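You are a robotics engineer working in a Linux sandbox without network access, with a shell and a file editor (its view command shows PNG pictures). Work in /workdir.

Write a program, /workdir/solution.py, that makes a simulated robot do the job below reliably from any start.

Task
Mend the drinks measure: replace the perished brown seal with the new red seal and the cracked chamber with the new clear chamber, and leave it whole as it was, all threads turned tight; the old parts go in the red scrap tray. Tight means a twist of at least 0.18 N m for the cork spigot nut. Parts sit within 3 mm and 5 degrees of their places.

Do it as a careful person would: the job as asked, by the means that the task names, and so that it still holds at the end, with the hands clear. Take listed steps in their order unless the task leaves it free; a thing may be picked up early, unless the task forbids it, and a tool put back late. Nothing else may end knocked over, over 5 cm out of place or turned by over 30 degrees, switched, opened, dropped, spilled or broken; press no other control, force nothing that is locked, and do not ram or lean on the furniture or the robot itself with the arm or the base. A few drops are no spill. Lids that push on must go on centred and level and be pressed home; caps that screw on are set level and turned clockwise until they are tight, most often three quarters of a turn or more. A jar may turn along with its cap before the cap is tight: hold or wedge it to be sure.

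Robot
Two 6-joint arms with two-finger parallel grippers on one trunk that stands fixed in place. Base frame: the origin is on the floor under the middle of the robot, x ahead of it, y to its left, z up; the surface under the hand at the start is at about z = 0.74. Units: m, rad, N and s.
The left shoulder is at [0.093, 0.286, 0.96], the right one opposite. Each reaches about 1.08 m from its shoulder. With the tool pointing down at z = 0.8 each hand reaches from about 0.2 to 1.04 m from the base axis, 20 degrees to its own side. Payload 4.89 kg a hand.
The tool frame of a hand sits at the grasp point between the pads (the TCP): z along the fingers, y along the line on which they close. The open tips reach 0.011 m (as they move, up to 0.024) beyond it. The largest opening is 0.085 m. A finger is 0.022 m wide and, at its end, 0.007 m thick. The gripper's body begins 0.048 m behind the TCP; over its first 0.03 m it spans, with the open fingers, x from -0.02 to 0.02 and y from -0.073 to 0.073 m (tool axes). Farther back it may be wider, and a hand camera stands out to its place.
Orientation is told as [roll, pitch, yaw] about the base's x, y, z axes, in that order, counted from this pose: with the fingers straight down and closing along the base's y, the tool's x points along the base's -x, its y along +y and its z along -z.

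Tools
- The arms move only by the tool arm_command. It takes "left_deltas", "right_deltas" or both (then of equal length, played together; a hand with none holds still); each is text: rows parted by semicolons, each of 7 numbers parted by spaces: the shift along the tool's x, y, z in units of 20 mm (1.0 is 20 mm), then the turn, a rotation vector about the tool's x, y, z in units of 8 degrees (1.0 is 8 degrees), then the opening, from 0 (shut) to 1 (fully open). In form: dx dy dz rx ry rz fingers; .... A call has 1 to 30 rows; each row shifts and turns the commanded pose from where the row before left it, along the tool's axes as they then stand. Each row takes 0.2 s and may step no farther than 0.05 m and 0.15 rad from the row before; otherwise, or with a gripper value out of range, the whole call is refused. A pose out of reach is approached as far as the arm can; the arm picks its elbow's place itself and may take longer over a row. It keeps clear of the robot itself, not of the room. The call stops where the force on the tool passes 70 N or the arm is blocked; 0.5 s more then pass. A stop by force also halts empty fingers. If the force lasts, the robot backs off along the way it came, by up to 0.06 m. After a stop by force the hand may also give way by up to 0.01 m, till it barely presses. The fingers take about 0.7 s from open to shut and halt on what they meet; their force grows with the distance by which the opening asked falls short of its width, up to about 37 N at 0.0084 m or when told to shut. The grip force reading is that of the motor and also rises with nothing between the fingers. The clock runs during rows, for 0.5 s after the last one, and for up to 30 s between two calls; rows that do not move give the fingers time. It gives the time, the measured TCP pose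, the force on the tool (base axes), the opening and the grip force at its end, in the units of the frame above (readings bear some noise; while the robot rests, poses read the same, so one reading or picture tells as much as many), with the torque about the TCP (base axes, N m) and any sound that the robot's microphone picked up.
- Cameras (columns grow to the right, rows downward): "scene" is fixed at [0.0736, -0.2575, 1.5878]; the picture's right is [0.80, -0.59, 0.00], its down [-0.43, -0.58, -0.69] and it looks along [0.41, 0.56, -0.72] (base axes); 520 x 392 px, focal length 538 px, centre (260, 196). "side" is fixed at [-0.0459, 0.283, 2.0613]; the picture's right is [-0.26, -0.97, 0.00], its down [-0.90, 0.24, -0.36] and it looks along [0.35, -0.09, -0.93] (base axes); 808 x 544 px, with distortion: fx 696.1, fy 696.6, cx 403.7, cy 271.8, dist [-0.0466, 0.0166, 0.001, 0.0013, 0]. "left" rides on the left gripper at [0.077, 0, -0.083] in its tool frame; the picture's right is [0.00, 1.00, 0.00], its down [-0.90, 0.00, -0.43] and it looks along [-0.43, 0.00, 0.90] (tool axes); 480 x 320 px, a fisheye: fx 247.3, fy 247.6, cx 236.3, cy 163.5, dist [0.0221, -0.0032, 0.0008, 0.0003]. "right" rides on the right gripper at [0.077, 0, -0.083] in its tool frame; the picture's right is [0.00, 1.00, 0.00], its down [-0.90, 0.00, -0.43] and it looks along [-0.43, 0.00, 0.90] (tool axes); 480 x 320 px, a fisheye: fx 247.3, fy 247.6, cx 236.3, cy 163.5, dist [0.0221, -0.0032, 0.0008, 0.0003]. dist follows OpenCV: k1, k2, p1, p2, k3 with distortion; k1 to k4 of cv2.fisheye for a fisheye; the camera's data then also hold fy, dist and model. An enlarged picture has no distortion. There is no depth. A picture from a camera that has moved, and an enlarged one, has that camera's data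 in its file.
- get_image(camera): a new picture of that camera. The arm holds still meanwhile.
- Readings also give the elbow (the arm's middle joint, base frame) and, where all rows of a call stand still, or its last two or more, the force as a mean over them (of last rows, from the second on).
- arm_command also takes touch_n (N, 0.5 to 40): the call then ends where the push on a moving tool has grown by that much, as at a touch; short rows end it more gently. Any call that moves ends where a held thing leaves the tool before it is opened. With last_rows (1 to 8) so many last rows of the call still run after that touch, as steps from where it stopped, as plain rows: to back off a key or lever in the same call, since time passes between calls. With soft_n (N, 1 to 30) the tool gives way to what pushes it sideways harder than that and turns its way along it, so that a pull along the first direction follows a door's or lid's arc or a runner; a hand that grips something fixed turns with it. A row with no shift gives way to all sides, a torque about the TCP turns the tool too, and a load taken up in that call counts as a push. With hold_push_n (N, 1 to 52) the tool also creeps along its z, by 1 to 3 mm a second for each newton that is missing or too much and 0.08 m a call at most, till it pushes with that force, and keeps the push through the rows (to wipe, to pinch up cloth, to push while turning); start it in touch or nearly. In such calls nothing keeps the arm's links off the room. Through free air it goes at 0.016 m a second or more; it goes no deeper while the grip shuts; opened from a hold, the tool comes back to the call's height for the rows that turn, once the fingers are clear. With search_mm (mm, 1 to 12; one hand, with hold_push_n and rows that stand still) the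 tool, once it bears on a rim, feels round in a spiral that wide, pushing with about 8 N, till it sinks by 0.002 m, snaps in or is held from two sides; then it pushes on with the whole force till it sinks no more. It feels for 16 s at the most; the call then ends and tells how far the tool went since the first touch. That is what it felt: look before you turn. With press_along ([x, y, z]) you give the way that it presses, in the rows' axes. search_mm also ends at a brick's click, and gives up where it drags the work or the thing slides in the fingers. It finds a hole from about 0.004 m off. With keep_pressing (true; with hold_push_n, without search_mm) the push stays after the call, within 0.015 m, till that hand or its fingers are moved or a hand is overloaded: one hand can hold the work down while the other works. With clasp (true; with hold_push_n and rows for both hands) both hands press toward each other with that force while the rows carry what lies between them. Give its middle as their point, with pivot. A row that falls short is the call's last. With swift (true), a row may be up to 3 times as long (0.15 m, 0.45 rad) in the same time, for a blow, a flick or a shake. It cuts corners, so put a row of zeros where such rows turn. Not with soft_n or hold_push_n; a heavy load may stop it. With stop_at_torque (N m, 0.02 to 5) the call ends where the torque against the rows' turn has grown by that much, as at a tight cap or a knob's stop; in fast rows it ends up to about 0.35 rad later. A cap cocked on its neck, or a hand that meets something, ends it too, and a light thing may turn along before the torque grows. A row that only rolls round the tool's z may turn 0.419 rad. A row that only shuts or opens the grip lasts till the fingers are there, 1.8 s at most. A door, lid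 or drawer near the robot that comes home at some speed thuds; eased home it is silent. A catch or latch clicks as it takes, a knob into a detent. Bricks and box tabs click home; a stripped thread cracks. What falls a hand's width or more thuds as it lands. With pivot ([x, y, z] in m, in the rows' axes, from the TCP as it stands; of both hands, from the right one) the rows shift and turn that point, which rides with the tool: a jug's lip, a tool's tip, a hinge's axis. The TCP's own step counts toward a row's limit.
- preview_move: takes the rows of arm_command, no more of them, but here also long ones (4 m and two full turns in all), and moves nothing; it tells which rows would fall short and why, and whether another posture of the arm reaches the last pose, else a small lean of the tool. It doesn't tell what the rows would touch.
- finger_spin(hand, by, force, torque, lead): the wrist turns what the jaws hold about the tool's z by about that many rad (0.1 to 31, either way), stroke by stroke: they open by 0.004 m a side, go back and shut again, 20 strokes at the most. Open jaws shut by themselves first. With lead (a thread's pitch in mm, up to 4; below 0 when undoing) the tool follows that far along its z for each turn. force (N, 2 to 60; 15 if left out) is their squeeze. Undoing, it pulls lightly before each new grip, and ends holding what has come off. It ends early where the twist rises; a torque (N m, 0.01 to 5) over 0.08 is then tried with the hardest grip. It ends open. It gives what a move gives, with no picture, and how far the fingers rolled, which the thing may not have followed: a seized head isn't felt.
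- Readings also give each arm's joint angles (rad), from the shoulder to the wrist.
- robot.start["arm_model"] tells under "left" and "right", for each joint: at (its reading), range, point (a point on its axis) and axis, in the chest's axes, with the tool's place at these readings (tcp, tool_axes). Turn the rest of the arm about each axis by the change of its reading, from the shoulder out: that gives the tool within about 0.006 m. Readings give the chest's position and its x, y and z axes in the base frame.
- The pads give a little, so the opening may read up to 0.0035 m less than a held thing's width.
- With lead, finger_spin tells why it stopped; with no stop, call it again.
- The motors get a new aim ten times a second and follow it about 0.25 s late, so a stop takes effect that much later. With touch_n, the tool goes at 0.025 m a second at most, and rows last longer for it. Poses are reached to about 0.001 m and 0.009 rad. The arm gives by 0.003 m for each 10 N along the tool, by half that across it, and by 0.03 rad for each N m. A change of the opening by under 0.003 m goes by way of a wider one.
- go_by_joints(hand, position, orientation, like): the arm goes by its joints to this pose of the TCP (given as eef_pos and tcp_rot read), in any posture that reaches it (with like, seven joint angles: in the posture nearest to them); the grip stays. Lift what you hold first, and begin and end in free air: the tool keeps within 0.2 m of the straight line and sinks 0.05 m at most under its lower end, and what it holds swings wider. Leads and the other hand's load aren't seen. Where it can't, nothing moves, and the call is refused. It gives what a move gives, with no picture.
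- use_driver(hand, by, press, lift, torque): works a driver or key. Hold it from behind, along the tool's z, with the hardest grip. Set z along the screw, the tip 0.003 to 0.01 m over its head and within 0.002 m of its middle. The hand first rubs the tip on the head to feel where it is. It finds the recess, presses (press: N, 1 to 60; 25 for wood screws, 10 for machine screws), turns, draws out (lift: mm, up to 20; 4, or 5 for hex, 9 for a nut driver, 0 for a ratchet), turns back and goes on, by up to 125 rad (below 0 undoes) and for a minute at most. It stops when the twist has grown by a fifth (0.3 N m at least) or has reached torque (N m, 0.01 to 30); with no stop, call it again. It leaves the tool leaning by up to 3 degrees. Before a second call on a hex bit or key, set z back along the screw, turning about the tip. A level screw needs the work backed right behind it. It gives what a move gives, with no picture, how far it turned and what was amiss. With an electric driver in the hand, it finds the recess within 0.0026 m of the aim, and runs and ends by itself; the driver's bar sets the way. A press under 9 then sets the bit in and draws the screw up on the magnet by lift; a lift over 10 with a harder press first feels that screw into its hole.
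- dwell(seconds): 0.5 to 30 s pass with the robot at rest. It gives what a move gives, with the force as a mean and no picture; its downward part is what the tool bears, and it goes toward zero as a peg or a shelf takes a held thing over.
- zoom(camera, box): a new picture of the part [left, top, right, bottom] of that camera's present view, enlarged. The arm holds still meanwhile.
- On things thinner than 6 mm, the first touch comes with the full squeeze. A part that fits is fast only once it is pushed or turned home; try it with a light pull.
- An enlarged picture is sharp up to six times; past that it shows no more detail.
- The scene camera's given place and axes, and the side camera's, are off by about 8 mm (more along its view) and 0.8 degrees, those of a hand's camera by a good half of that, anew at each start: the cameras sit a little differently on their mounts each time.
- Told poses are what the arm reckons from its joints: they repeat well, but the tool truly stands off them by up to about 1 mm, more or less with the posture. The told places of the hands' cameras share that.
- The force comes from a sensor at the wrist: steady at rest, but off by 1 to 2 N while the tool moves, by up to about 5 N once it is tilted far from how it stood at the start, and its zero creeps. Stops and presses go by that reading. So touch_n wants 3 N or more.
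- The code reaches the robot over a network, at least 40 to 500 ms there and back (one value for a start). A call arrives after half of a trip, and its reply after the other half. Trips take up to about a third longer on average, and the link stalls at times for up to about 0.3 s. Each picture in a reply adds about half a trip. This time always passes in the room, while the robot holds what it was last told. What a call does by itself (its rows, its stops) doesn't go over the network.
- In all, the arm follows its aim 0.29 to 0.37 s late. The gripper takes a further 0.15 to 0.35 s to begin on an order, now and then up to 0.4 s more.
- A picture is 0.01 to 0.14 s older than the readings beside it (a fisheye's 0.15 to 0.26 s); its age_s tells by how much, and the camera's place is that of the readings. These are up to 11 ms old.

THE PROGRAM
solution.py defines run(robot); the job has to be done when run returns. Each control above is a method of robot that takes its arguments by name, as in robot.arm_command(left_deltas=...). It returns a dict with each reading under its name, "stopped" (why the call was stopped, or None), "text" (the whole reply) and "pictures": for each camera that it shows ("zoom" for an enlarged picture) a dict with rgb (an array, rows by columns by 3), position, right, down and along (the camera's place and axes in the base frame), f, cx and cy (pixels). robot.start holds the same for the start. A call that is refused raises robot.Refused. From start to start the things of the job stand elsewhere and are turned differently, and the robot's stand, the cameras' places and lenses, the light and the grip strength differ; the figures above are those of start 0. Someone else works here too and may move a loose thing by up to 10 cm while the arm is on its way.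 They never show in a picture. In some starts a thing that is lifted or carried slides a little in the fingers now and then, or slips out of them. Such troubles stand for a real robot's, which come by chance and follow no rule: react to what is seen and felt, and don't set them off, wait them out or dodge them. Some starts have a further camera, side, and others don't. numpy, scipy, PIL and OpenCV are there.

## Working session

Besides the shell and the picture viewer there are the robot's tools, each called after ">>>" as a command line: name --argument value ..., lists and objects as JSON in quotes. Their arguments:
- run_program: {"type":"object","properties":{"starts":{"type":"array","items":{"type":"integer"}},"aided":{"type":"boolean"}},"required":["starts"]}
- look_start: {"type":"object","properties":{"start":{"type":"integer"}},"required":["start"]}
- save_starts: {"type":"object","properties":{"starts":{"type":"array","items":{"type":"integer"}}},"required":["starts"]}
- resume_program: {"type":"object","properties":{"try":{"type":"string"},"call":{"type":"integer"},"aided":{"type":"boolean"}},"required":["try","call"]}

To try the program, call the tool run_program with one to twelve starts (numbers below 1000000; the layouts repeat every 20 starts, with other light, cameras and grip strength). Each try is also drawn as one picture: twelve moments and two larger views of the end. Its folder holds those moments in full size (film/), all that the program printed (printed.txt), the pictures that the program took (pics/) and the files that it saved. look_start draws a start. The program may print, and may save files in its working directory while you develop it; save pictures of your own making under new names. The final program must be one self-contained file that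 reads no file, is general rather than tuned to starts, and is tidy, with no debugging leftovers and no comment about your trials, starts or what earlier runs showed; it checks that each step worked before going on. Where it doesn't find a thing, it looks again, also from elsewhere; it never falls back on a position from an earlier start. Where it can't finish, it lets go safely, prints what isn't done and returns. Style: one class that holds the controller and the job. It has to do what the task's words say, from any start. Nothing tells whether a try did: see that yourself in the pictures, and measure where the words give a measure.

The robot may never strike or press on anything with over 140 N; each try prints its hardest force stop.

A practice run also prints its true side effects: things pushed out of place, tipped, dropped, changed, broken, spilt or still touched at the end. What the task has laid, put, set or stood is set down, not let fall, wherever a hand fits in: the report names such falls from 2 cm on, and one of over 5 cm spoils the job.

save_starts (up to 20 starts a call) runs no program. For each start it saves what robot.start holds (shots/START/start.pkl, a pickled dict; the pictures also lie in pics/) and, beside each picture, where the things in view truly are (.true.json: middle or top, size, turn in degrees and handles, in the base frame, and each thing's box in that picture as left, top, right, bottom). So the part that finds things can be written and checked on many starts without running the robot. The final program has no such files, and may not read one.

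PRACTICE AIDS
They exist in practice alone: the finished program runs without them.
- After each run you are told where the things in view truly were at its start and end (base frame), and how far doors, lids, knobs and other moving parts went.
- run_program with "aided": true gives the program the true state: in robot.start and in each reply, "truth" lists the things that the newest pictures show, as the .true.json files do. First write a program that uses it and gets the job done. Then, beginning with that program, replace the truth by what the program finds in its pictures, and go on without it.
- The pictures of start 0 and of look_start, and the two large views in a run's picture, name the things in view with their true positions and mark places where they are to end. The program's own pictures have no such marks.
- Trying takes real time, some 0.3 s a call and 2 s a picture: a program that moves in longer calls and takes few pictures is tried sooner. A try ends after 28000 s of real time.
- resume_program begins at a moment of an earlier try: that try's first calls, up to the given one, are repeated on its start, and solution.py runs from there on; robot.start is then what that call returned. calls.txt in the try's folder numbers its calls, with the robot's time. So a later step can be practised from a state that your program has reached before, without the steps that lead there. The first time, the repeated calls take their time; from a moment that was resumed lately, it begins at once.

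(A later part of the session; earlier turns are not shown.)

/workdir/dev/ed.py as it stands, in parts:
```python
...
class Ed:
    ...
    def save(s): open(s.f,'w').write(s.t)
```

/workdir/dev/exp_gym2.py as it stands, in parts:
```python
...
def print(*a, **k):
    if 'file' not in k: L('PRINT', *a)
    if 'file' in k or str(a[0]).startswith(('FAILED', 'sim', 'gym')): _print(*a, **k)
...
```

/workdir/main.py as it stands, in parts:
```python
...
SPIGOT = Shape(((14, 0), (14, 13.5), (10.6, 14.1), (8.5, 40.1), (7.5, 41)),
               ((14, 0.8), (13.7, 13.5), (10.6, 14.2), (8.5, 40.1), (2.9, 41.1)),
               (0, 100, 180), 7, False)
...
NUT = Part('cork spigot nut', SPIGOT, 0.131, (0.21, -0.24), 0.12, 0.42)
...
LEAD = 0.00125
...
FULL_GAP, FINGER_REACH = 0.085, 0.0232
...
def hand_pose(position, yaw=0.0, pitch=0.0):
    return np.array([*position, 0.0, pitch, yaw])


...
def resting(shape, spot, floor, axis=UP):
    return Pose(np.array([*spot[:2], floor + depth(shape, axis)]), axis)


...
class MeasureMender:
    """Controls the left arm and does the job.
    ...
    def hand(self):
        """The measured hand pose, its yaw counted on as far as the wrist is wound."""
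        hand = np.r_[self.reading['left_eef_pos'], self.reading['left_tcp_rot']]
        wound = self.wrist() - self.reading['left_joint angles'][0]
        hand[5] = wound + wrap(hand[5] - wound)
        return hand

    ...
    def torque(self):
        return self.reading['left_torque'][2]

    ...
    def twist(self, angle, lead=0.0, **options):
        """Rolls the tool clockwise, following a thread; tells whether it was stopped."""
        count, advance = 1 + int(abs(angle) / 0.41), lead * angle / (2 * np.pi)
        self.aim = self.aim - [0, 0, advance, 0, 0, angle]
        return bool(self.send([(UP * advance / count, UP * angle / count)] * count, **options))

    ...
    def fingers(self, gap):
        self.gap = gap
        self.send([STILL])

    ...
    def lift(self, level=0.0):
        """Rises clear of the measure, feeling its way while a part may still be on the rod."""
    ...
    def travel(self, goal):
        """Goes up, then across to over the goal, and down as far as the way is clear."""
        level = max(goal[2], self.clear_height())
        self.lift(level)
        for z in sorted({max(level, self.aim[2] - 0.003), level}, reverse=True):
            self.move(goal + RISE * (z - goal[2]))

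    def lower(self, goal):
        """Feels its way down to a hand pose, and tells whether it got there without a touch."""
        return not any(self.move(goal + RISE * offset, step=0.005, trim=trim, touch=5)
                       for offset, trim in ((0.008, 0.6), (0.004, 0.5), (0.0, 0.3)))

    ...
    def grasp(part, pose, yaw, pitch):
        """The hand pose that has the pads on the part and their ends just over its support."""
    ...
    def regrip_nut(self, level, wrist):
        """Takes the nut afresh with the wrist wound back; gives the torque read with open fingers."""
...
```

>>> run_program --starts '[49,50,51,52,53,54,55,56,57,58]'

```text
start 49: the program ran to its end; ended at 589 s after 355 calls; force stops 0; side effects: none; picture: runs/031_start49/film.png
truly, at the start (base frame, m): new red seal middle [0.47, -0.033, 0.747], turned 170.0 degrees; new clear chamber middle [0.559, 0.034, 0.764], turned 147.0 degrees; chrome chamber top middle [0.502, 0.16, 0.863], turned -90.0 degrees; cork spigot nut middle [0.502, 0.16, 0.891], turned -90.0 degrees; perished brown seal middle [0.502, 0.16, 0.813], turned -90.0 degrees; cracked chamber middle [0.502, 0.16, 0.838], turned -90.0 degrees; red scrap tray top [0.505, 0.322, 0.744], turned -65.0 degrees; yellow cup peg middle [0.352, -0.113, 0.774], turned -90.0 degrees; yellow cup peg middle [0.352, -0.145, 0.774], turned -90.0 degrees; black thumb nut middle [0.452, -0.1, 0.747], turned -90.0 degrees; yellow cup peg middle [0.352, -0.177, 0.774], turned -90.0 degrees; red scrap tray middle [0.505, 0.322, 0.752], turned -65.0 degrees; black thumb nut middle [0.452, -0.152, 0.747], turned -90.0 degrees; blue trolley deck middle [0.557, -0.18, 0.752], turned -93.0 degrees; small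 wooden peg block middle [0.352, -0.145, 0.747], turned -90.0 degrees; black thumb nut middle [0.452, -0.204, 0.747], turned -90.0 degrees
truly, at the end (base frame, m): new red seal middle [0.502, 0.16, 0.813], turned 171.0 degrees; new clear chamber middle [0.501, 0.16, 0.838], turned 148.0 degrees; chrome chamber top middle [0.502, 0.16, 0.863], turned -90.0 degrees; cork spigot nut middle [0.502, 0.16, 0.891], turned 114.0 degrees; perished brown seal middle [0.479, 0.309, 0.751], turned -90.0 degrees; cracked chamber middle [0.533, 0.333, 0.768], turned -89.0 degrees; red scrap tray top [0.505, 0.322, 0.744], turned -65.0 degrees; red scrap tray middle [0.505, 0.322, 0.752], turned -65.0 degrees; black axle plate middle [0.472, -0.395, 0.768], turned -90.0 degrees; black thumb nut middle [0.452, -0.256, 0.747], turned -90.0 degrees; cork cup pad middle [0.352, -0.27, 0.748], turned -90.0 degrees; black thumb nut middle [0.452, -0.204, 0.747], turned -90.0 degrees; yellow cup peg middle [0.352, -0.177, 0.774], turned -90.0 degrees; measure leaflet middle [0.783, 0.125, 0.873], turned -102.0 degrees; trolley leaflet middle [0.766, -0.395, 0.873], turned -90.0 degrees; yellow cup peg middle [0.352, -0.145, 0.774], turned -90.0 degrees
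The measure is mended.

start 50: the program ran to its end; ended at 609 s after 354 calls; force stops 0; side effects: none; picture: runs/031_start50/film.png
truly, at the start (base frame, m): new red seal middle [0.512, -0.041, 0.747], turned -95.0 degrees; new clear chamber middle [0.43, -0.019, 0.764], turned -45.0 degrees; chrome chamber top middle [0.502, 0.16, 0.863], turned -90.0 degrees; cork spigot nut middle [0.502, 0.16, 0.891], turned -90.0 degrees; perished brown seal middle [0.502, 0.16, 0.813], turned -90.0 degrees; cracked chamber middle [0.502, 0.16, 0.838], turned -90.0 degrees; red scrap tray top [0.496, 0.36, 0.744], turned -79.0 degrees; yellow cup peg middle [0.352, -0.113, 0.774], turned -90.0 degrees; yellow cup peg middle [0.352, -0.145, 0.774], turned -90.0 degrees; yellow cup peg middle [0.352, -0.177, 0.774], turned -90.0 degrees; black thumb nut middle [0.452, -0.1, 0.747], turned -90.0 degrees; black thumb nut middle [0.452, -0.152, 0.747], turned -90.0 degrees; black thumb nut middle [0.452, -0.204, 0.747], turned -90.0 degrees; blue trolley deck middle [0.557, -0.18, 0.752], turned -93.0 degrees; small wooden peg block middle [0.352, -0.145, 0.747], turned -90.0 degrees; red scrap tray middle [0.496, 0.36, 0.752], turned -79.0 degrees
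truly, at the end (base frame, m): new red seal middle [0.502, 0.16, 0.813], turned -96.0 degrees; new clear chamber middle [0.502, 0.16, 0.838], turned -45.0 degrees; chrome chamber top middle [0.502, 0.16, 0.863], turned -91.0 degrees; cork spigot nut middle [0.502, 0.16, 0.891], turned 84.0 degrees; perished brown seal middle [0.467, 0.348, 0.751], turned -105.0 degrees; cracked chamber middle [0.523, 0.367, 0.768], turned -90.0 degrees; red scrap tray top [0.496, 0.36, 0.744], turned -79.0 degrees; red scrap tray middle [0.496, 0.36, 0.752], turned -79.0 degrees; black axle plate middle [0.472, -0.395, 0.768], turned -90.0 degrees; black thumb nut middle [0.452, -0.256, 0.747], turned -90.0 degrees; cork cup pad middle [0.352, -0.27, 0.748], turned -90.0 degrees; trolley leaflet middle [0.766, -0.395, 0.873], turned -90.0 degrees
The measure is mended.

start 51: the program ran to its end; ended at 641 s after 374 calls; force stops 0; side effects: none; picture: runs/031_start51/film.png
truly, at the start (base frame, m): new red seal middle [0.624, 0.289, 0.747], turned 151.0 degrees; new clear chamber middle [0.387, 0.176, 0.764], turned -5.0 degrees; chrome chamber top middle [0.552, 0.21, 0.863], turned -90.0 degrees; cork spigot nut middle [0.552, 0.21, 0.891], turned -90.0 degrees; perished brown seal middle [0.552, 0.21, 0.813], turned -90.0 degrees; cracked chamber middle [0.552, 0.21, 0.838], turned -90.0 degrees; red scrap tray top [0.482, 0.413, 0.744], turned -77.0 degrees; red scrap tray middle [0.482, 0.413, 0.752], turned -77.0 degrees; yellow cup peg middle [0.402, -0.063, 0.774], turned -90.0 degrees; yellow cup peg middle [0.402, -0.095, 0.774], turned -90.0 degrees; black thumb nut middle [0.502, -0.05, 0.747], turned -90.0 degrees; yellow cup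 peg middle [0.402, -0.127, 0.774], turned -90.0 degrees
truly, at the end (base frame, m): new red seal middle [0.552, 0.21, 0.813], turned 147.0 degrees; new clear chamber middle [0.552, 0.21, 0.838], turned -6.0 degrees; chrome chamber top middle [0.552, 0.21, 0.863], turned -95.0 degrees; cork spigot nut middle [0.552, 0.21, 0.891], turned 98.0 degrees; perished brown seal middle [0.456, 0.402, 0.751], turned -104.0 degrees; cracked chamber middle [0.51, 0.422, 0.768], turned -89.0 degrees; red scrap tray top [0.482, 0.413, 0.744], turned -77.0 degrees; red scrap tray middle [0.482, 0.413, 0.752], turned -77.0 degrees; yellow cup peg middle [0.402, -0.127, 0.774], turned -90.0 degrees; black thumb nut middle [0.502, -0.206, 0.747], turned -90.0 degrees; cork cup pad middle [0.402, -0.22, 0.748], turned -90.0 degrees; yellow cup peg middle [0.402, -0.095, 0.774], turned -90.0 degrees; black thumb nut middle [0.502, -0.154, 0.747], turned -90.0 degrees; black axle plate middle [0.522, -0.345, 0.768], turned -90.0 degrees; yellow cup peg middle [0.402, -0.063, 0.774], turned -90.0 degrees; black thumb nut middle [0.502, -0.102, 0.747], turned -90.0 degrees
chrome top: it is no longer between the fingers
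The measure is mended.

start 52: the program ran to its end; ended at 550 s after 355 calls; force stops 0; side effects: none; picture: runs/031_start52/film.png
truly, at the start (base frame, m): new red seal middle [0.289, 0.082, 0.747], turned -139.0 degrees; new clear chamber middle [0.381, 0.059, 0.764], turned 147.0 degrees; chrome chamber top middle [0.452, 0.16, 0.863], turned -90.0 degrees; cork spigot nut middle [0.452, 0.16, 0.891], turned -90.0 degrees; perished brown seal middle [0.452, 0.16, 0.813], turned -90.0 degrees; cracked chamber middle [0.452, 0.16, 0.838], turned -90.0 degrees; red scrap tray top [0.442, 0.353, 0.744], turned -74.0 degrees; black thumb nut middle [0.402, -0.1, 0.747], turned -90.0 degrees; yellow cup peg middle [0.302, -0.113, 0.774], turned -90.0 degrees
truly, at the end (base frame, m): new red seal middle [0.452, 0.16, 0.813], turned -139.0 degrees; new clear chamber middle [0.452, 0.16, 0.838], turned 146.0 degrees; chrome chamber top middle [0.452, 0.16, 0.863], turned -91.0 degrees; cork spigot nut middle [0.452, 0.16, 0.891], turned 76.0 degrees; perished brown seal middle [0.415, 0.332, 0.751], turned -33.0 degrees; cracked chamber middle [0.468, 0.363, 0.768], turned -91.0 degrees; red scrap tray top [0.442, 0.353, 0.744], turned -74.0 degrees; red scrap tray middle [0.442, 0.353, 0.752], turned -74.0 degrees; measure leaflet middle [0.67, 0.221, 0.873], turned -86.0 degrees; trolley leaflet middle [0.716, -0.395, 0.873], turned -90.0 degrees; black axle plate middle [0.422, -0.395, 0.768], turned -90.0 degrees; black thumb nut middle [0.402, -0.256, 0.747], turned -90.0 degrees; black thumb nut middle [0.402, -0.204, 0.747], turned -90.0 degrees; blue trolley deck middle [0.507, -0.18, 0.752], turned -93.0 degrees
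The measure is mended.

start 53: the program ran to its end; ended at 651 s after 374 calls; force stops 0; side effects: none; picture: runs/031_start53/film.png
truly, at the start (base frame, m): new red seal middle [0.387, 0.188, 0.747], turned 25.0 degrees; new clear chamber middle [0.403, -0.017, 0.764], turned -3.0 degrees; chrome chamber top middle [0.452, 0.16, 0.863], turned -90.0 degrees; cork spigot nut middle [0.452, 0.16, 0.891], turned -90.0 degrees; perished brown seal middle [0.452, 0.16, 0.813], turned -90.0 degrees; cracked chamber middle [0.452, 0.16, 0.838], turned -90.0 degrees; red scrap tray top [0.357, 0.339, 0.744], turned -78.0 degrees; measure leaflet middle [0.722, 0.218, 0.873], turned -79.0 degrees; red scrap tray middle [0.357, 0.339, 0.752], turned -78.0 degrees; black thumb nut middle [0.402, -0.1, 0.747], turned -90.0 degrees; blue trolley deck middle [0.507, -0.18, 0.752], turned -93.0 degrees; black thumb nut middle [0.402, -0.152, 0.747], turned -90.0 degrees; yellow cup peg middle [0.302, -0.113, 0.774], turned -90.0 degrees; yellow cup peg middle [0.302, -0.145, 0.774], turned -90.0 degrees; black thumb nut middle [0.402, -0.204, 0.747], turned -90.0 degrees
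truly, at the end (base frame, m): new red seal middle [0.452, 0.16, 0.813], turned 27.0 degrees; new clear chamber middle [0.451, 0.161, 0.838], turned -3.0 degrees; chrome chamber top middle [0.452, 0.16, 0.863], turned -81.0 degrees; cork spigot nut middle [0.452, 0.16, 0.891], turned 73.0 degrees; perished brown seal middle [0.33, 0.322, 0.751], turned -33.0 degrees; cracked chamber middle [0.383, 0.347, 0.768], turned -90.0 degrees; red scrap tray top [0.357, 0.339, 0.744], turned -78.0 degrees; trolley leaflet middle [0.716, -0.395, 0.873], turned -90.0 degrees; red scrap tray middle [0.357, 0.339, 0.752], turned -78.0 degrees; blue trolley deck middle [0.507, -0.18, 0.752], turned -93.0 degrees; black thumb nut middle [0.402, -0.256, 0.747], turned -90.0 degrees; black thumb nut middle [0.402, -0.204, 0.747], turned -90.0 degrees; black axle plate middle [0.422, -0.395, 0.768], turned -90.0 degrees; black thumb nut middle [0.402, -0.152, 0.747], turned -90.0 degrees; black thumb nut middle [0.402, -0.1, 0.747], turned -90.0 degrees; yellow cup peg middle [0.302, -0.177, 0.774], turned -90.0 degrees
new chamber: it is no longer between the fingers
The measure is mended.

start 54: the program ran to its end; ended at 651 s after 355 calls; force stops 0; side effects: none; picture: runs/031_start54/film.png
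truly, at the start (base frame, m): new red seal middle [0.362, 0.044, 0.747], turned 109.0 degrees; new clear chamber middle [0.535, 0.038, 0.764], turned -24.0 degrees; chrome chamber top middle [0.452, 0.16, 0.863], turned -90.0 degrees; cork spigot nut middle [0.452, 0.16, 0.891], turned -90.0 degrees; perished brown seal middle [0.452, 0.16, 0.813], turned -90.0 degrees; cracked chamber middle [0.452, 0.16, 0.838], turned -90.0 degrees; red scrap tray top [0.51, 0.319, 0.744], turned -77.0 degrees; red scrap tray middle [0.51, 0.319, 0.752], turned -77.0 degrees; black thumb nut middle [0.402, -0.1, 0.747], turned -90.0 degrees; yellow cup peg middle [0.302, -0.113, 0.774], turned -90.0 degrees; yellow cup peg middle [0.302, -0.145, 0.774], turned -90.0 degrees; black thumb nut middle [0.402, -0.152, 0.747], turned -90.0 degrees; blue trolley deck middle [0.507, -0.18, 0.752], turned -93.0 degrees; yellow cup peg middle [0.302, -0.177, 0.774], turned -90.0 degrees; black thumb nut middle [0.402, -0.204, 0.747], turned -90.0 degrees; measure leaflet middle [0.723, 0.073, 0.873], turned -90.0 degrees
truly, at the end (base frame, m): new red seal middle [0.452, 0.16, 0.813], turned 101.0 degrees; new clear chamber middle [0.452, 0.16, 0.838], turned -25.0 degrees; chrome chamber top middle [0.452, 0.16, 0.863], turned -90.0 degrees; cork spigot nut middle [0.452, 0.16, 0.891], turned 76.0 degrees; perished brown seal middle [0.485, 0.302, 0.751], turned -33.0 degrees; cracked chamber middle [0.538, 0.327, 0.768], turned -90.0 degrees; red scrap tray top [0.51, 0.319, 0.744], turned -77.0 degrees; red scrap tray middle [0.51, 0.319, 0.752], turned -77.0 degrees; black axle plate middle [0.422, -0.395, 0.768], turned -90.0 degrees; trolley leaflet middle [0.716, -0.395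, 0.873], turned -90.0 degrees; measure leaflet middle [0.723, 0.073, 0.873], turned -90.0 degrees; black thumb nut middle [0.402, -0.256, 0.747], turned -90.0 degrees
The measure is mended.

start 55: the program ran to its end; ended at 669 s after 352 calls; force stops 0; side effects: none; picture: runs/031_start55/film.png
truly, at the start (base frame, m): new red seal middle [0.383, 0.018, 0.747], turned 84.0 degrees; new clear chamber middle [0.578, 0.085, 0.764], turned -10.0 degrees; chrome chamber top middle [0.502, 0.16, 0.863], turned -90.0 degrees; cork spigot nut middle [0.502, 0.16, 0.891], turned -90.0 degrees; perished brown seal middle [0.502, 0.16, 0.813], turned -90.0 degrees; cracked chamber middle [0.502, 0.16, 0.838], turned -90.0 degrees; red scrap tray top [0.432, 0.349, 0.744], turned -107.0 degrees; yellow cup peg middle [0.352, -0.113, 0.774], turned -90.0 degrees; black thumb nut middle [0.452, -0.1, 0.747], turned -90.0 degrees; yellow cup peg middle [0.352, -0.145, 0.774], turned -90.0 degrees; black thumb nut middle [0.452, -0.152, 0.747], turned -90.0 degrees; yellow cup peg middle [0.352, -0.177, 0.774], turned -90.0 degrees; blue trolley deck middle [0.557, -0.18, 0.752], turned -93.0 degrees; small wooden peg block middle [0.352, -0.145, 0.747], turned -90.0 degrees; black thumb nut middle [0.452, -0.204, 0.747], turned -90.0 degrees; black thumb nut middle [0.452, -0.256, 0.747], turned -90.0 degrees
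truly, at the end (base frame, m): new red seal middle [0.501, 0.16, 0.813], turned 84.0 degrees; new clear chamber middle [0.502, 0.16, 0.838], turned 1.0 degrees; chrome chamber top middle [0.502, 0.16, 0.863], turned -89.0 degrees; cork spigot nut middle [0.502, 0.16, 0.891], turned 129.0 degrees; perished brown seal middle [0.407, 0.371, 0.751], turned -147.0 degrees; cracked chamber middle [0.46, 0.34, 0.768], turned -90.0 degrees; red scrap tray top [0.432, 0.349, 0.744], turned -107.0 degrees; red scrap tray middle [0.432, 0.349, 0.752], turned -107.0 degrees; black axle plate middle [0.472, -0.395, 0.768], turned -90.0 degrees; black thumb nut middle [0.452, -0.256, 0.747], turned -90.0 degrees; cork cup pad middle [0.352, -0.27, 0.748], turned -90.0 degrees; black thumb nut middle [0.452, -0.204, 0.747], turned -90.0 degrees; yellow cup peg middle [0.352, -0.177, 0.774], turned -90.0 degrees; blue trolley deck middle [0.557, -0.18, 0.752], turned -93.0 degrees; trolley leaflet middle [0.766, -0.395, 0.873], turned -90.0 degrees; yellow cup peg middle [0.352, -0.145, 0.774], turned -90.0 degrees
The measure is mended.

start 56: the program ran to its end; ended at 655 s after 352 calls; force stops 0; side effects: none; picture: runs/031_start56/film.png
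truly, at the start (base frame, m): new red seal middle [0.394, -0.001, 0.747], turned 123.0 degrees; new clear chamber middle [0.522, 0.032, 0.764], turned -87.0 degrees; chrome chamber top middle [0.502, 0.16, 0.863], turned -90.0 degrees; cork spigot nut middle [0.502, 0.16, 0.891], turned -90.0 degrees; perished brown seal middle [0.502, 0.16, 0.813], turned -90.0 degrees; cracked chamber middle [0.502, 0.16, 0.838], turned -90.0 degrees; red scrap tray top [0.383, 0.156, 0.744], turned 170.0 degrees; yellow cup peg middle [0.352, -0.113, 0.774], turned -90.0 degrees; black thumb nut middle [0.452, -0.1, 0.747], turned -90.0 degrees; yellow cup peg middle [0.352, -0.145, 0.774], turned -90.0 degrees; black thumb nut middle [0.452, -0.152, 0.747], turned -90.0 degrees; yellow cup peg middle [0.352, -0.177, 0.774], turned -90.0 degrees; blue trolley deck middle [0.557, -0.18, 0.752], turned -93.0 degrees; small wooden peg block middle [0.352, -0.145, 0.747], turned -90.0 degrees; black thumb nut middle [0.452, -0.204, 0.747], turned -90.0 degrees; red scrap tray middle [0.383, 0.156, 0.752], turned 170.0 degrees
truly, at the end (base frame, m): new red seal middle [0.501, 0.16, 0.813], turned 124.0 degrees; new clear chamber middle [0.501, 0.16, 0.838], turned -86.0 degrees; chrome chamber top middle [0.501, 0.16, 0.863], turned -90.0 degrees; cork spigot nut middle [0.502, 0.16, 0.891], turned 114.0 degrees; perished brown seal middle [0.388, 0.125, 0.751], turned -147.0 degrees; cracked chamber middle [0.386, 0.185, 0.768], turned -47.0 degrees; red scrap tray top [0.383, 0.156, 0.744], turned 170.0 degrees; red scrap tray middle [0.383, 0.156, 0.752], turned 170.0 degrees; black axle plate middle [0.472, -0.395, 0.768], turned -90.0 degrees; black thumb nut middle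 [0.452, -0.256, 0.747], turned -90.0 degrees; yellow cup peg middle [0.352, -0.113, 0.774], turned -90.0 degrees; cork cup pad middle [0.352, -0.27, 0.748], turned -90.0 degrees; black thumb nut middle [0.452, -0.204, 0.747], turned -90.0 degrees; yellow cup peg middle [0.352, -0.177, 0.774], turned -90.0 degrees; black thumb nut middle [0.452, -0.1, 0.747], turned -90.0 degrees; yellow cup peg middle [0.352, -0.145, 0.774], turned -90.0 degrees
The measure is mended.

start 57: the program ran to its end; ended at 658 s after 374 calls; force stops 0; side effects: none; picture: runs/031_start57/film.png
truly, at the start (base frame, m): new red seal middle [0.365, 0.184, 0.747], turned 139.0 degrees; new clear chamber middle [0.539, 0.303, 0.764], turned 110.0 degrees; chrome chamber top middle [0.452, 0.21, 0.863], turned -90.0 degrees; cork spigot nut middle [0.452, 0.21, 0.891], turned -90.0 degrees; perished brown seal middle [0.452, 0.21, 0.813], turned -90.0 degrees; cracked chamber middle [0.452, 0.21, 0.838], turned -90.0 degrees; red scrap tray top [0.356, 0.339, 0.744], turned -67.0 degrees; red scrap tray middle [0.356, 0.339, 0.752], turned -67.0 degrees; black thumb nut middle [0.402, -0.05, 0.747], turned -90.0 degrees; yellow cup peg middle [0.302, -0.063, 0.774], turned -90.0 degrees; black thumb nut middle [0.402, -0.102, 0.747], turned -90.0 degrees; yellow cup peg middle [0.302, -0.095, 0.774], turned -90.0 degrees; blue trolley deck middle [0.507, -0.13, 0.752], turned -93.0 degrees; yellow cup peg middle [0.302, -0.127, 0.774], turned -90.0 degrees; black thumb nut middle [0.402, -0.154, 0.747], turned -90.0 degrees
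truly, at the end (base frame, m): new red seal middle [0.452, 0.21, 0.813], turned 138.0 degrees; new clear chamber middle [0.452, 0.21, 0.838], turned 110.0 degrees; chrome chamber top middle [0.452, 0.21, 0.863], turned -90.0 degrees; cork spigot nut middle [0.452, 0.21, 0.891], turned 72.0 degrees; perished brown seal middle [0.326, 0.332, 0.751], turned -104.0 degrees; cracked chamber middle [0.383, 0.352, 0.768], turned -90.0 degrees; red scrap tray top [0.356, 0.339, 0.744], turned -67.0 degrees; red scrap tray middle [0.356, 0.339, 0.752], turned -67.0 degrees; trolley leaflet middle [0.716, -0.345, 0.873], turned -90.0 degrees; black axle plate middle [0.422, -0.345, 0.768], turned -90.0 degrees; black thumb nut middle [0.402, -0.206, 0.747], turned -90.0 degrees; black thumb nut middle [0.402, -0.154, 0.747], turned -90.0 degrees; blue trolley deck middle [0.507, -0.13, 0.752], turned -93.0 degrees; cork cup pad middle [0.302, -0.22, 0.748], turned -90.0 degrees; yellow cup peg middle [0.302, -0.127, 0.774], turned -90.0 degrees
new chamber: it is no longer between the fingers
The measure is mended.

start 58: the program ran to its end; ended at 583 s after 354 calls; force stops 0; side effects: none; picture: runs/031_start58/film.png
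truly, at the start (base frame, m): new red seal middle [0.354, -0.005, 0.747], turned -65.0 degrees; new clear chamber middle [0.6, 0.195, 0.764], turned -110.0 degrees; chrome chamber top middle [0.502, 0.16, 0.863], turned -90.0 degrees; cork spigot nut middle [0.502, 0.16, 0.891], turned -90.0 degrees; perished brown seal middle [0.502, 0.16, 0.813], turned -90.0 degrees; cracked chamber middle [0.502, 0.16, 0.838], turned -90.0 degrees; red scrap tray top [0.541, 0.33, 0.744], turned -127.0 degrees; yellow cup peg middle [0.352, -0.113, 0.774], turned -90.0 degrees; yellow cup peg middle [0.352, -0.145, 0.774], turned -90.0 degrees; black thumb nut middle [0.452, -0.1, 0.747], turned -90.0 degrees; yellow cup peg middle [0.352, -0.177, 0.774], turned -90.0 degrees; black thumb nut middle [0.452, -0.152, 0.747], turned -90.0 degrees; red scrap tray middle [0.541, 0.33, 0.752], turned -127.0 degrees
truly, at the end (base frame, m): new red seal middle [0.502, 0.16, 0.813], turned -65.0 degrees; new clear chamber middle [0.502, 0.16, 0.838], turned -110.0 degrees; chrome chamber top middle [0.502, 0.16, 0.863], turned -91.0 degrees; cork spigot nut middle [0.502, 0.16, 0.891], turned 83.0 degrees; perished brown seal middle [0.512, 0.337, 0.751], turned -76.0 degrees; cracked chamber middle [0.565, 0.309, 0.768], turned -104.0 degrees; red scrap tray top [0.541, 0.33, 0.744], turned -127.0 degrees; red scrap tray middle [0.541, 0.33, 0.752], turned -127.0 degrees; measure leaflet middle [0.796, 0.259, 0.873], turned -100.0 degrees; black axle plate middle [0.472, -0.395, 0.768], turned -90.0 degrees; black thumb nut middle [0.452, -0.256, 0.747], turned -90.0 degrees; yellow cup peg middle [0.352, -0.177, 0.774], turned -90.0 degrees; cork cup pad middle [0.352, -0.27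, 0.748], turned -90.0 degrees; black thumb nut middle [0.452, -0.204, 0.747], turned -90.0 degrees; yellow cup peg middle [0.352, -0.145, 0.774], turned -90.0 degrees
The measure is mended.
```

View /workdir/runs/031_start51/film.png

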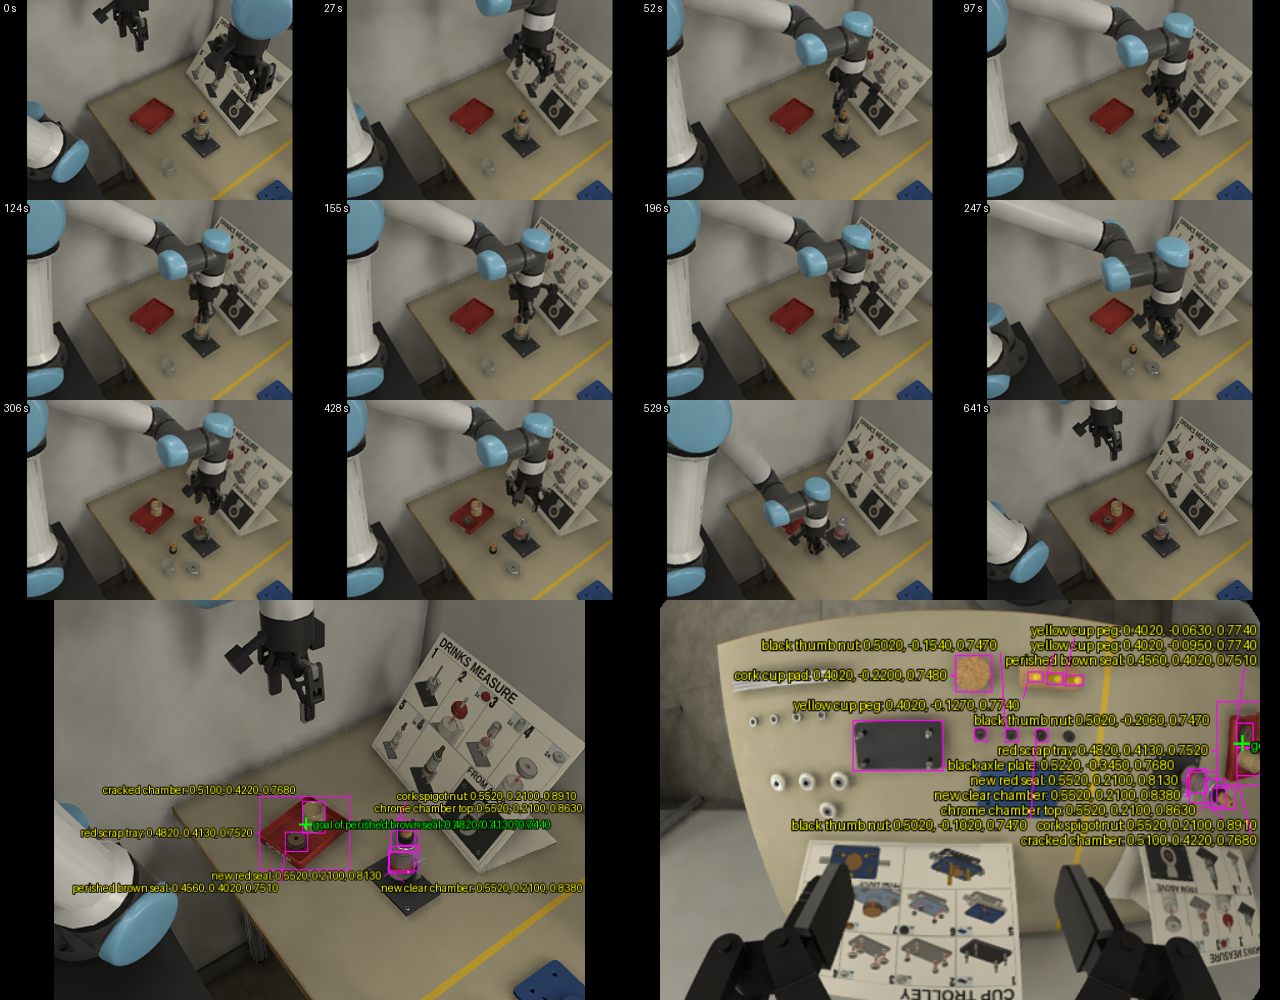

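```bash
cd /workdir; ls runs/031_start51 runs/031_start51/film; tail -45 runs/031_start51/calls.txt | cut -c1-220; cat runs/031_start51/printed.txt
```

```text
runs/031_start51:
calls.txt
film
film.png
pics
printed.txt
solution.py

runs/031_start51/film:
00_0s.png
01_27s.png
02_52s.png
03_97s.png
04_124s.png
05_155s.png
06_196s.png
07_247s.png
08_306s.png
09_428s.png
10_529s.png
11_641s.png
330 562.0 s arm_command
331 563.4 s arm_command
332 564.8 s arm_command
333 568.4 s arm_command
334 569.8 s arm_command
335 573.4 s arm_command
336 574.7 s arm_command
337 576.1 s arm_command
338 579.8 s arm_command
339 581.2 s arm_command
340 584.8 s arm_command
341 586.6 s arm_command
342 588.0 s arm_command
343 591.6 s arm_command
344 593.2 s arm_command
345 596.8 s arm_command
346 598.1 s arm_command
347 599.5 s arm_command
348 603.1 s arm_command
349 604.7 s arm_command
350 608.0 s arm_command
351 609.4 s arm_command
352 610.8 s arm_command
353 612.6 s arm_command
354 614.0 s arm_command
355 615.0 s arm_command
356 616.0 s arm_command
357 617.0 s arm_command
358 617.9 s arm_command
359 619.3 s arm_command
360 620.9 s arm_command
361 622.5 s arm_command
362 622.6 s zoom
363 625.5 s arm_command
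364 625.5 s zoom
365 628.9 s arm_command
366 631.5 s arm_command
367 631.6 s zoom
368 633.7 s arm_command
369 635.3 s arm_command
370 635.4 s zoom
371 637.1 s arm_command
372 637.2 s zoom
373 639.4 s arm_command
374 641.0 s arm_command
chrome top: it is no longer between the fingers
The measure is mended.
```

```bash
cd /workdir; for r in runs/029_start4[0-4] runs/029_start37; do echo $r; grep torque $r/log.txt | tail -7 | awk '{printf "%s/%s  ", $3, $4}'; echo; done; for s in 49 50 52 53 54 55 56 57 58; do tail -1 runs/031_start$s/calls.txt; done
python3 - <<'E'
from PIL import Image
import glob
ims=[Image.open(sorted(glob.glob(f'/workdir/runs/031_start{s}/film/*'))[-1]).crop((130,60,560,360)) for s in (49,50,52,53,54,55,56,57,58)]
W,H=ims[0].size
o=Image.new('RGB',(W*3,H*3))
for i,m in enumerate(ims): o.paste(m,(i%3*W,i//3*H))
o.save('/workdir/dev/ends031.png')
E
```

```text
runs/029_start40
0.0/2.805  -0.01/2.8  -0.02/2.805  -0.01/0.005  0.17/-0.119  0.25/-0.25  0.35/-0.372  
runs/029_start41
0.0/2.801  0.0/2.8  0.01/2.808  0.0/0.007  0.16/-0.119  0.24/-0.25  0.35/-0.377  
runs/029_start42
0.01/2.806  0.0/0.005  0.19/-0.12  0.26/-0.248  0.18/-0.379  0.25/-0.506  0.37/-0.632  
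runs/029_start43
-0.01/2.808  -0.02/0.005  0.1/-0.119  0.14/-0.25  0.25/-0.382  0.32/-0.511  0.41/-0.632  
runs/029_start44
-0.01/2.801  0.01/2.798  -0.01/0.007  0.12/-0.124  0.2/-0.25  0.31/-0.379  0.41/-0.508  
runs/029_start37
0.0/2.81  0.0/2.8  0.0/2.801  0.0/2.8  -0.01/2.8  -0.01/0.002  0.49/-0.115  
355 589.3 s arm_command
354 608.8 s arm_command
355 550.4 s arm_command
374 651.3 s arm_command
355 650.4 s arm_command
352 668.6 s arm_command
352 654.9 s arm_command
374 657.9 s arm_command
354 582.8 s arm_command
```

View /workdir/dev/ends031.png

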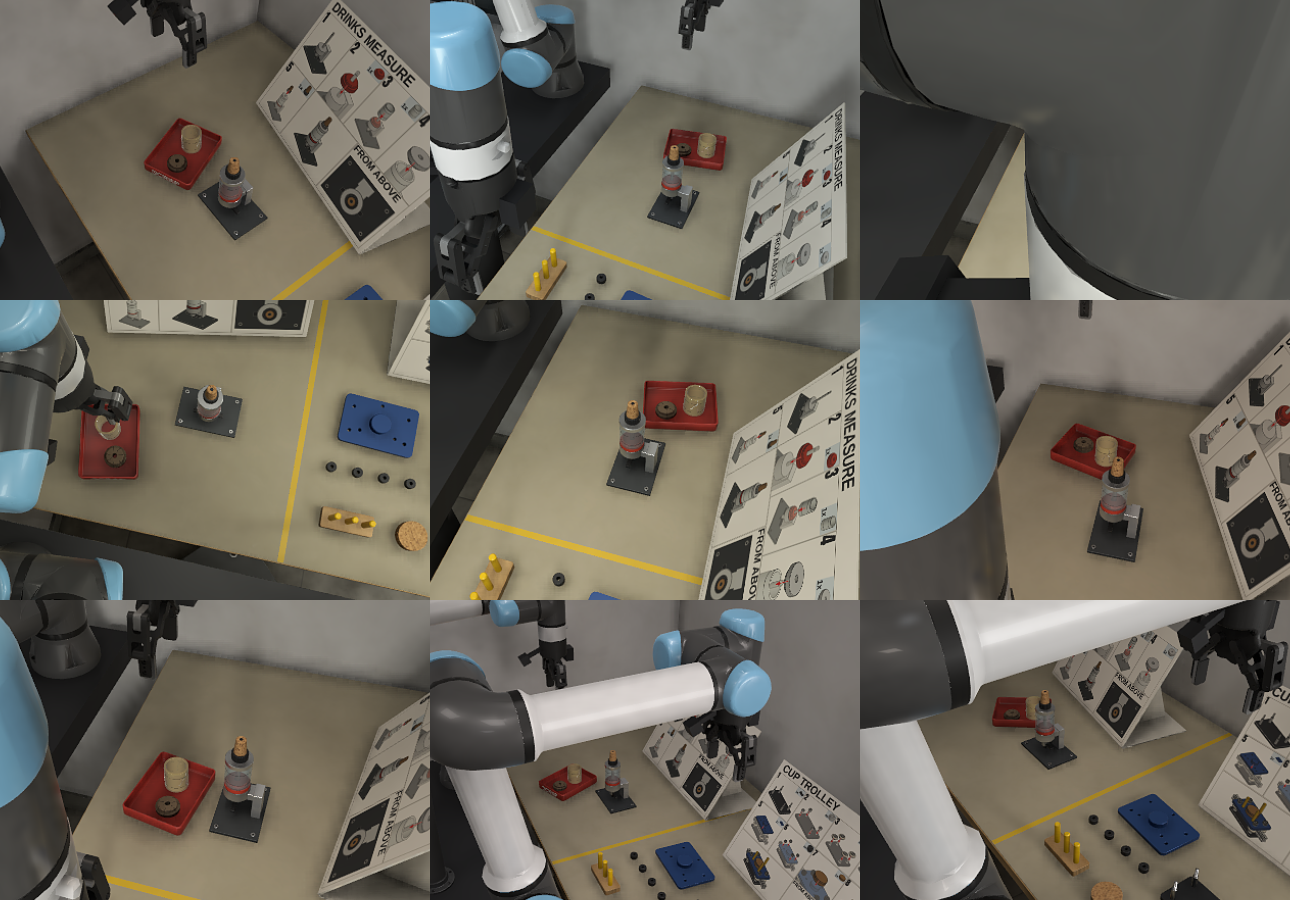

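```bash
cd /workdir; cat > /tmp/probe.py <<'E'

def run(robot):
    m = MeasureMender.__new__(MeasureMender)
    m.robot = robot; m.reading = robot.dwell(seconds=0.5); m.aim = m.hand(); m.gap = FULL_GAP
    m.table = 0.74; m.held = None; m.rod = np.array(ROD)
    level = m.grasp(NUT, resting(SPIGOT, m.rod, m.table + NUT.seat + LEAD), 0.0, 0.0)[2]
    m.travel(hand_pose([*m.rod, level])); m.fingers(0.042); m.lower(hand_pose([*m.rod, level]))
    idle = m.regrip_nut(level, 2.0)
    out = []
    for i in range(N):
        m.twist(STEP); out.append(round(m.torque() - idle, 2))
        extra = [l for l in m.reading['text'].split('\n') if 'sound' in l or 'crack' in l]
        if extra: print(i, extra)
    print(out)
    m.fingers(0.042); m.lift()
E
(cat main.py /tmp/probe.py; echo "ROD=(0.502,0.16); N=30; STEP=0.06") > solution.py
```

```text
(no output)
```

>>> resume_program --try "031_start49" --call 355

```text
start 49: the program ran to its end; ended at 638 s after 43 calls; force stops 0; side effects: none; picture: runs/032_start49/film.png
truly, at the start (base frame, m): new red seal middle [0.47, -0.033, 0.747], turned 170.0 degrees; new clear chamber middle [0.559, 0.034, 0.764], turned 147.0 degrees; chrome chamber top middle [0.502, 0.16, 0.863], turned -90.0 degrees; cork spigot nut middle [0.502, 0.16, 0.891], turned -90.0 degrees; perished brown seal middle [0.502, 0.16, 0.813], turned -90.0 degrees; cracked chamber middle [0.502, 0.16, 0.838], turned -90.0 degrees; red scrap tray top [0.505, 0.322, 0.744], turned -65.0 degrees; yellow cup peg middle [0.352, -0.113, 0.774], turned -90.0 degrees; yellow cup peg middle [0.352, -0.145, 0.774], turned -90.0 degrees; black thumb nut middle [0.452, -0.1, 0.747], turned -90.0 degrees; yellow cup peg middle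 [0.352, -0.177, 0.774], turned -90.0 degrees; red scrap tray middle [0.505, 0.322, 0.752], turned -65.0 degrees; black thumb nut middle [0.452, -0.152, 0.747], turned -90.0 degrees; blue trolley deck middle [0.557, -0.18, 0.752], turned -93.0 degrees; small wooden peg block middle [0.352, -0.145, 0.747], turned -90.0 degrees; black thumb nut middle [0.452, -0.204, 0.747], turned -90.0 degrees
truly, at the end (base frame, m): new red seal middle [0.502, 0.16, 0.813], turned 171.0 degrees; new clear chamber middle [0.501, 0.16, 0.838], turned 148.0 degrees; chrome chamber top middle [0.502, 0.16, 0.863], turned -90.0 degrees; cork spigot nut middle [0.502, 0.16, 0.891], turned 103.0 degrees; perished brown seal middle [0.479, 0.309, 0.751], turned -90.0 degrees; cracked chamber middle [0.533, 0.333, 0.768], turned -89.0 degrees; red scrap tray top [0.505, 0.322, 0.744], turned -65.0 degrees; red scrap tray middle [0.505, 0.322, 0.752], turned -65.0 degrees; measure leaflet middle [0.783, 0.125, 0.873], turned -102.0 degrees; black thumb nut middle [0.452, -0.1, 0.747], turned -90.0 degrees; yellow cup peg middle [0.352, -0.113, 0.774], turned -90.0 degrees; black thumb nut middle [0.452, -0.152, 0.747], turned -90.0 degrees; yellow cup peg middle [0.352, -0.145, 0.774], turned -90.0 degrees; small wooden peg block middle [0.352, -0.145, 0.747], turned -90.0 degrees; blue trolley deck middle [0.557, -0.18, 0.752], turned -93.0 degrees; black axle plate middle [0.472, -0.395, 0.768], turned -90.0 degrees
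[0.36, 0.41, 0.44, 0.47, 0.41, 0.38, 0.12, 0.27, 0.18, 0.01, 0.16, 0.31, 0.5, 0.45, 0.35, 0.34, 0.26, 0.2, 0.09, 0.1, 0.33, 0.52, 0.4, 0.37, 0.28, 0.22, 0.18, 0.15, 0.15, 0.32]
```

```bash
cd /workdir; cp main.py solution.py; cmp solution.py runs/031_start49/solution.py && echo same
```

```text
same
```

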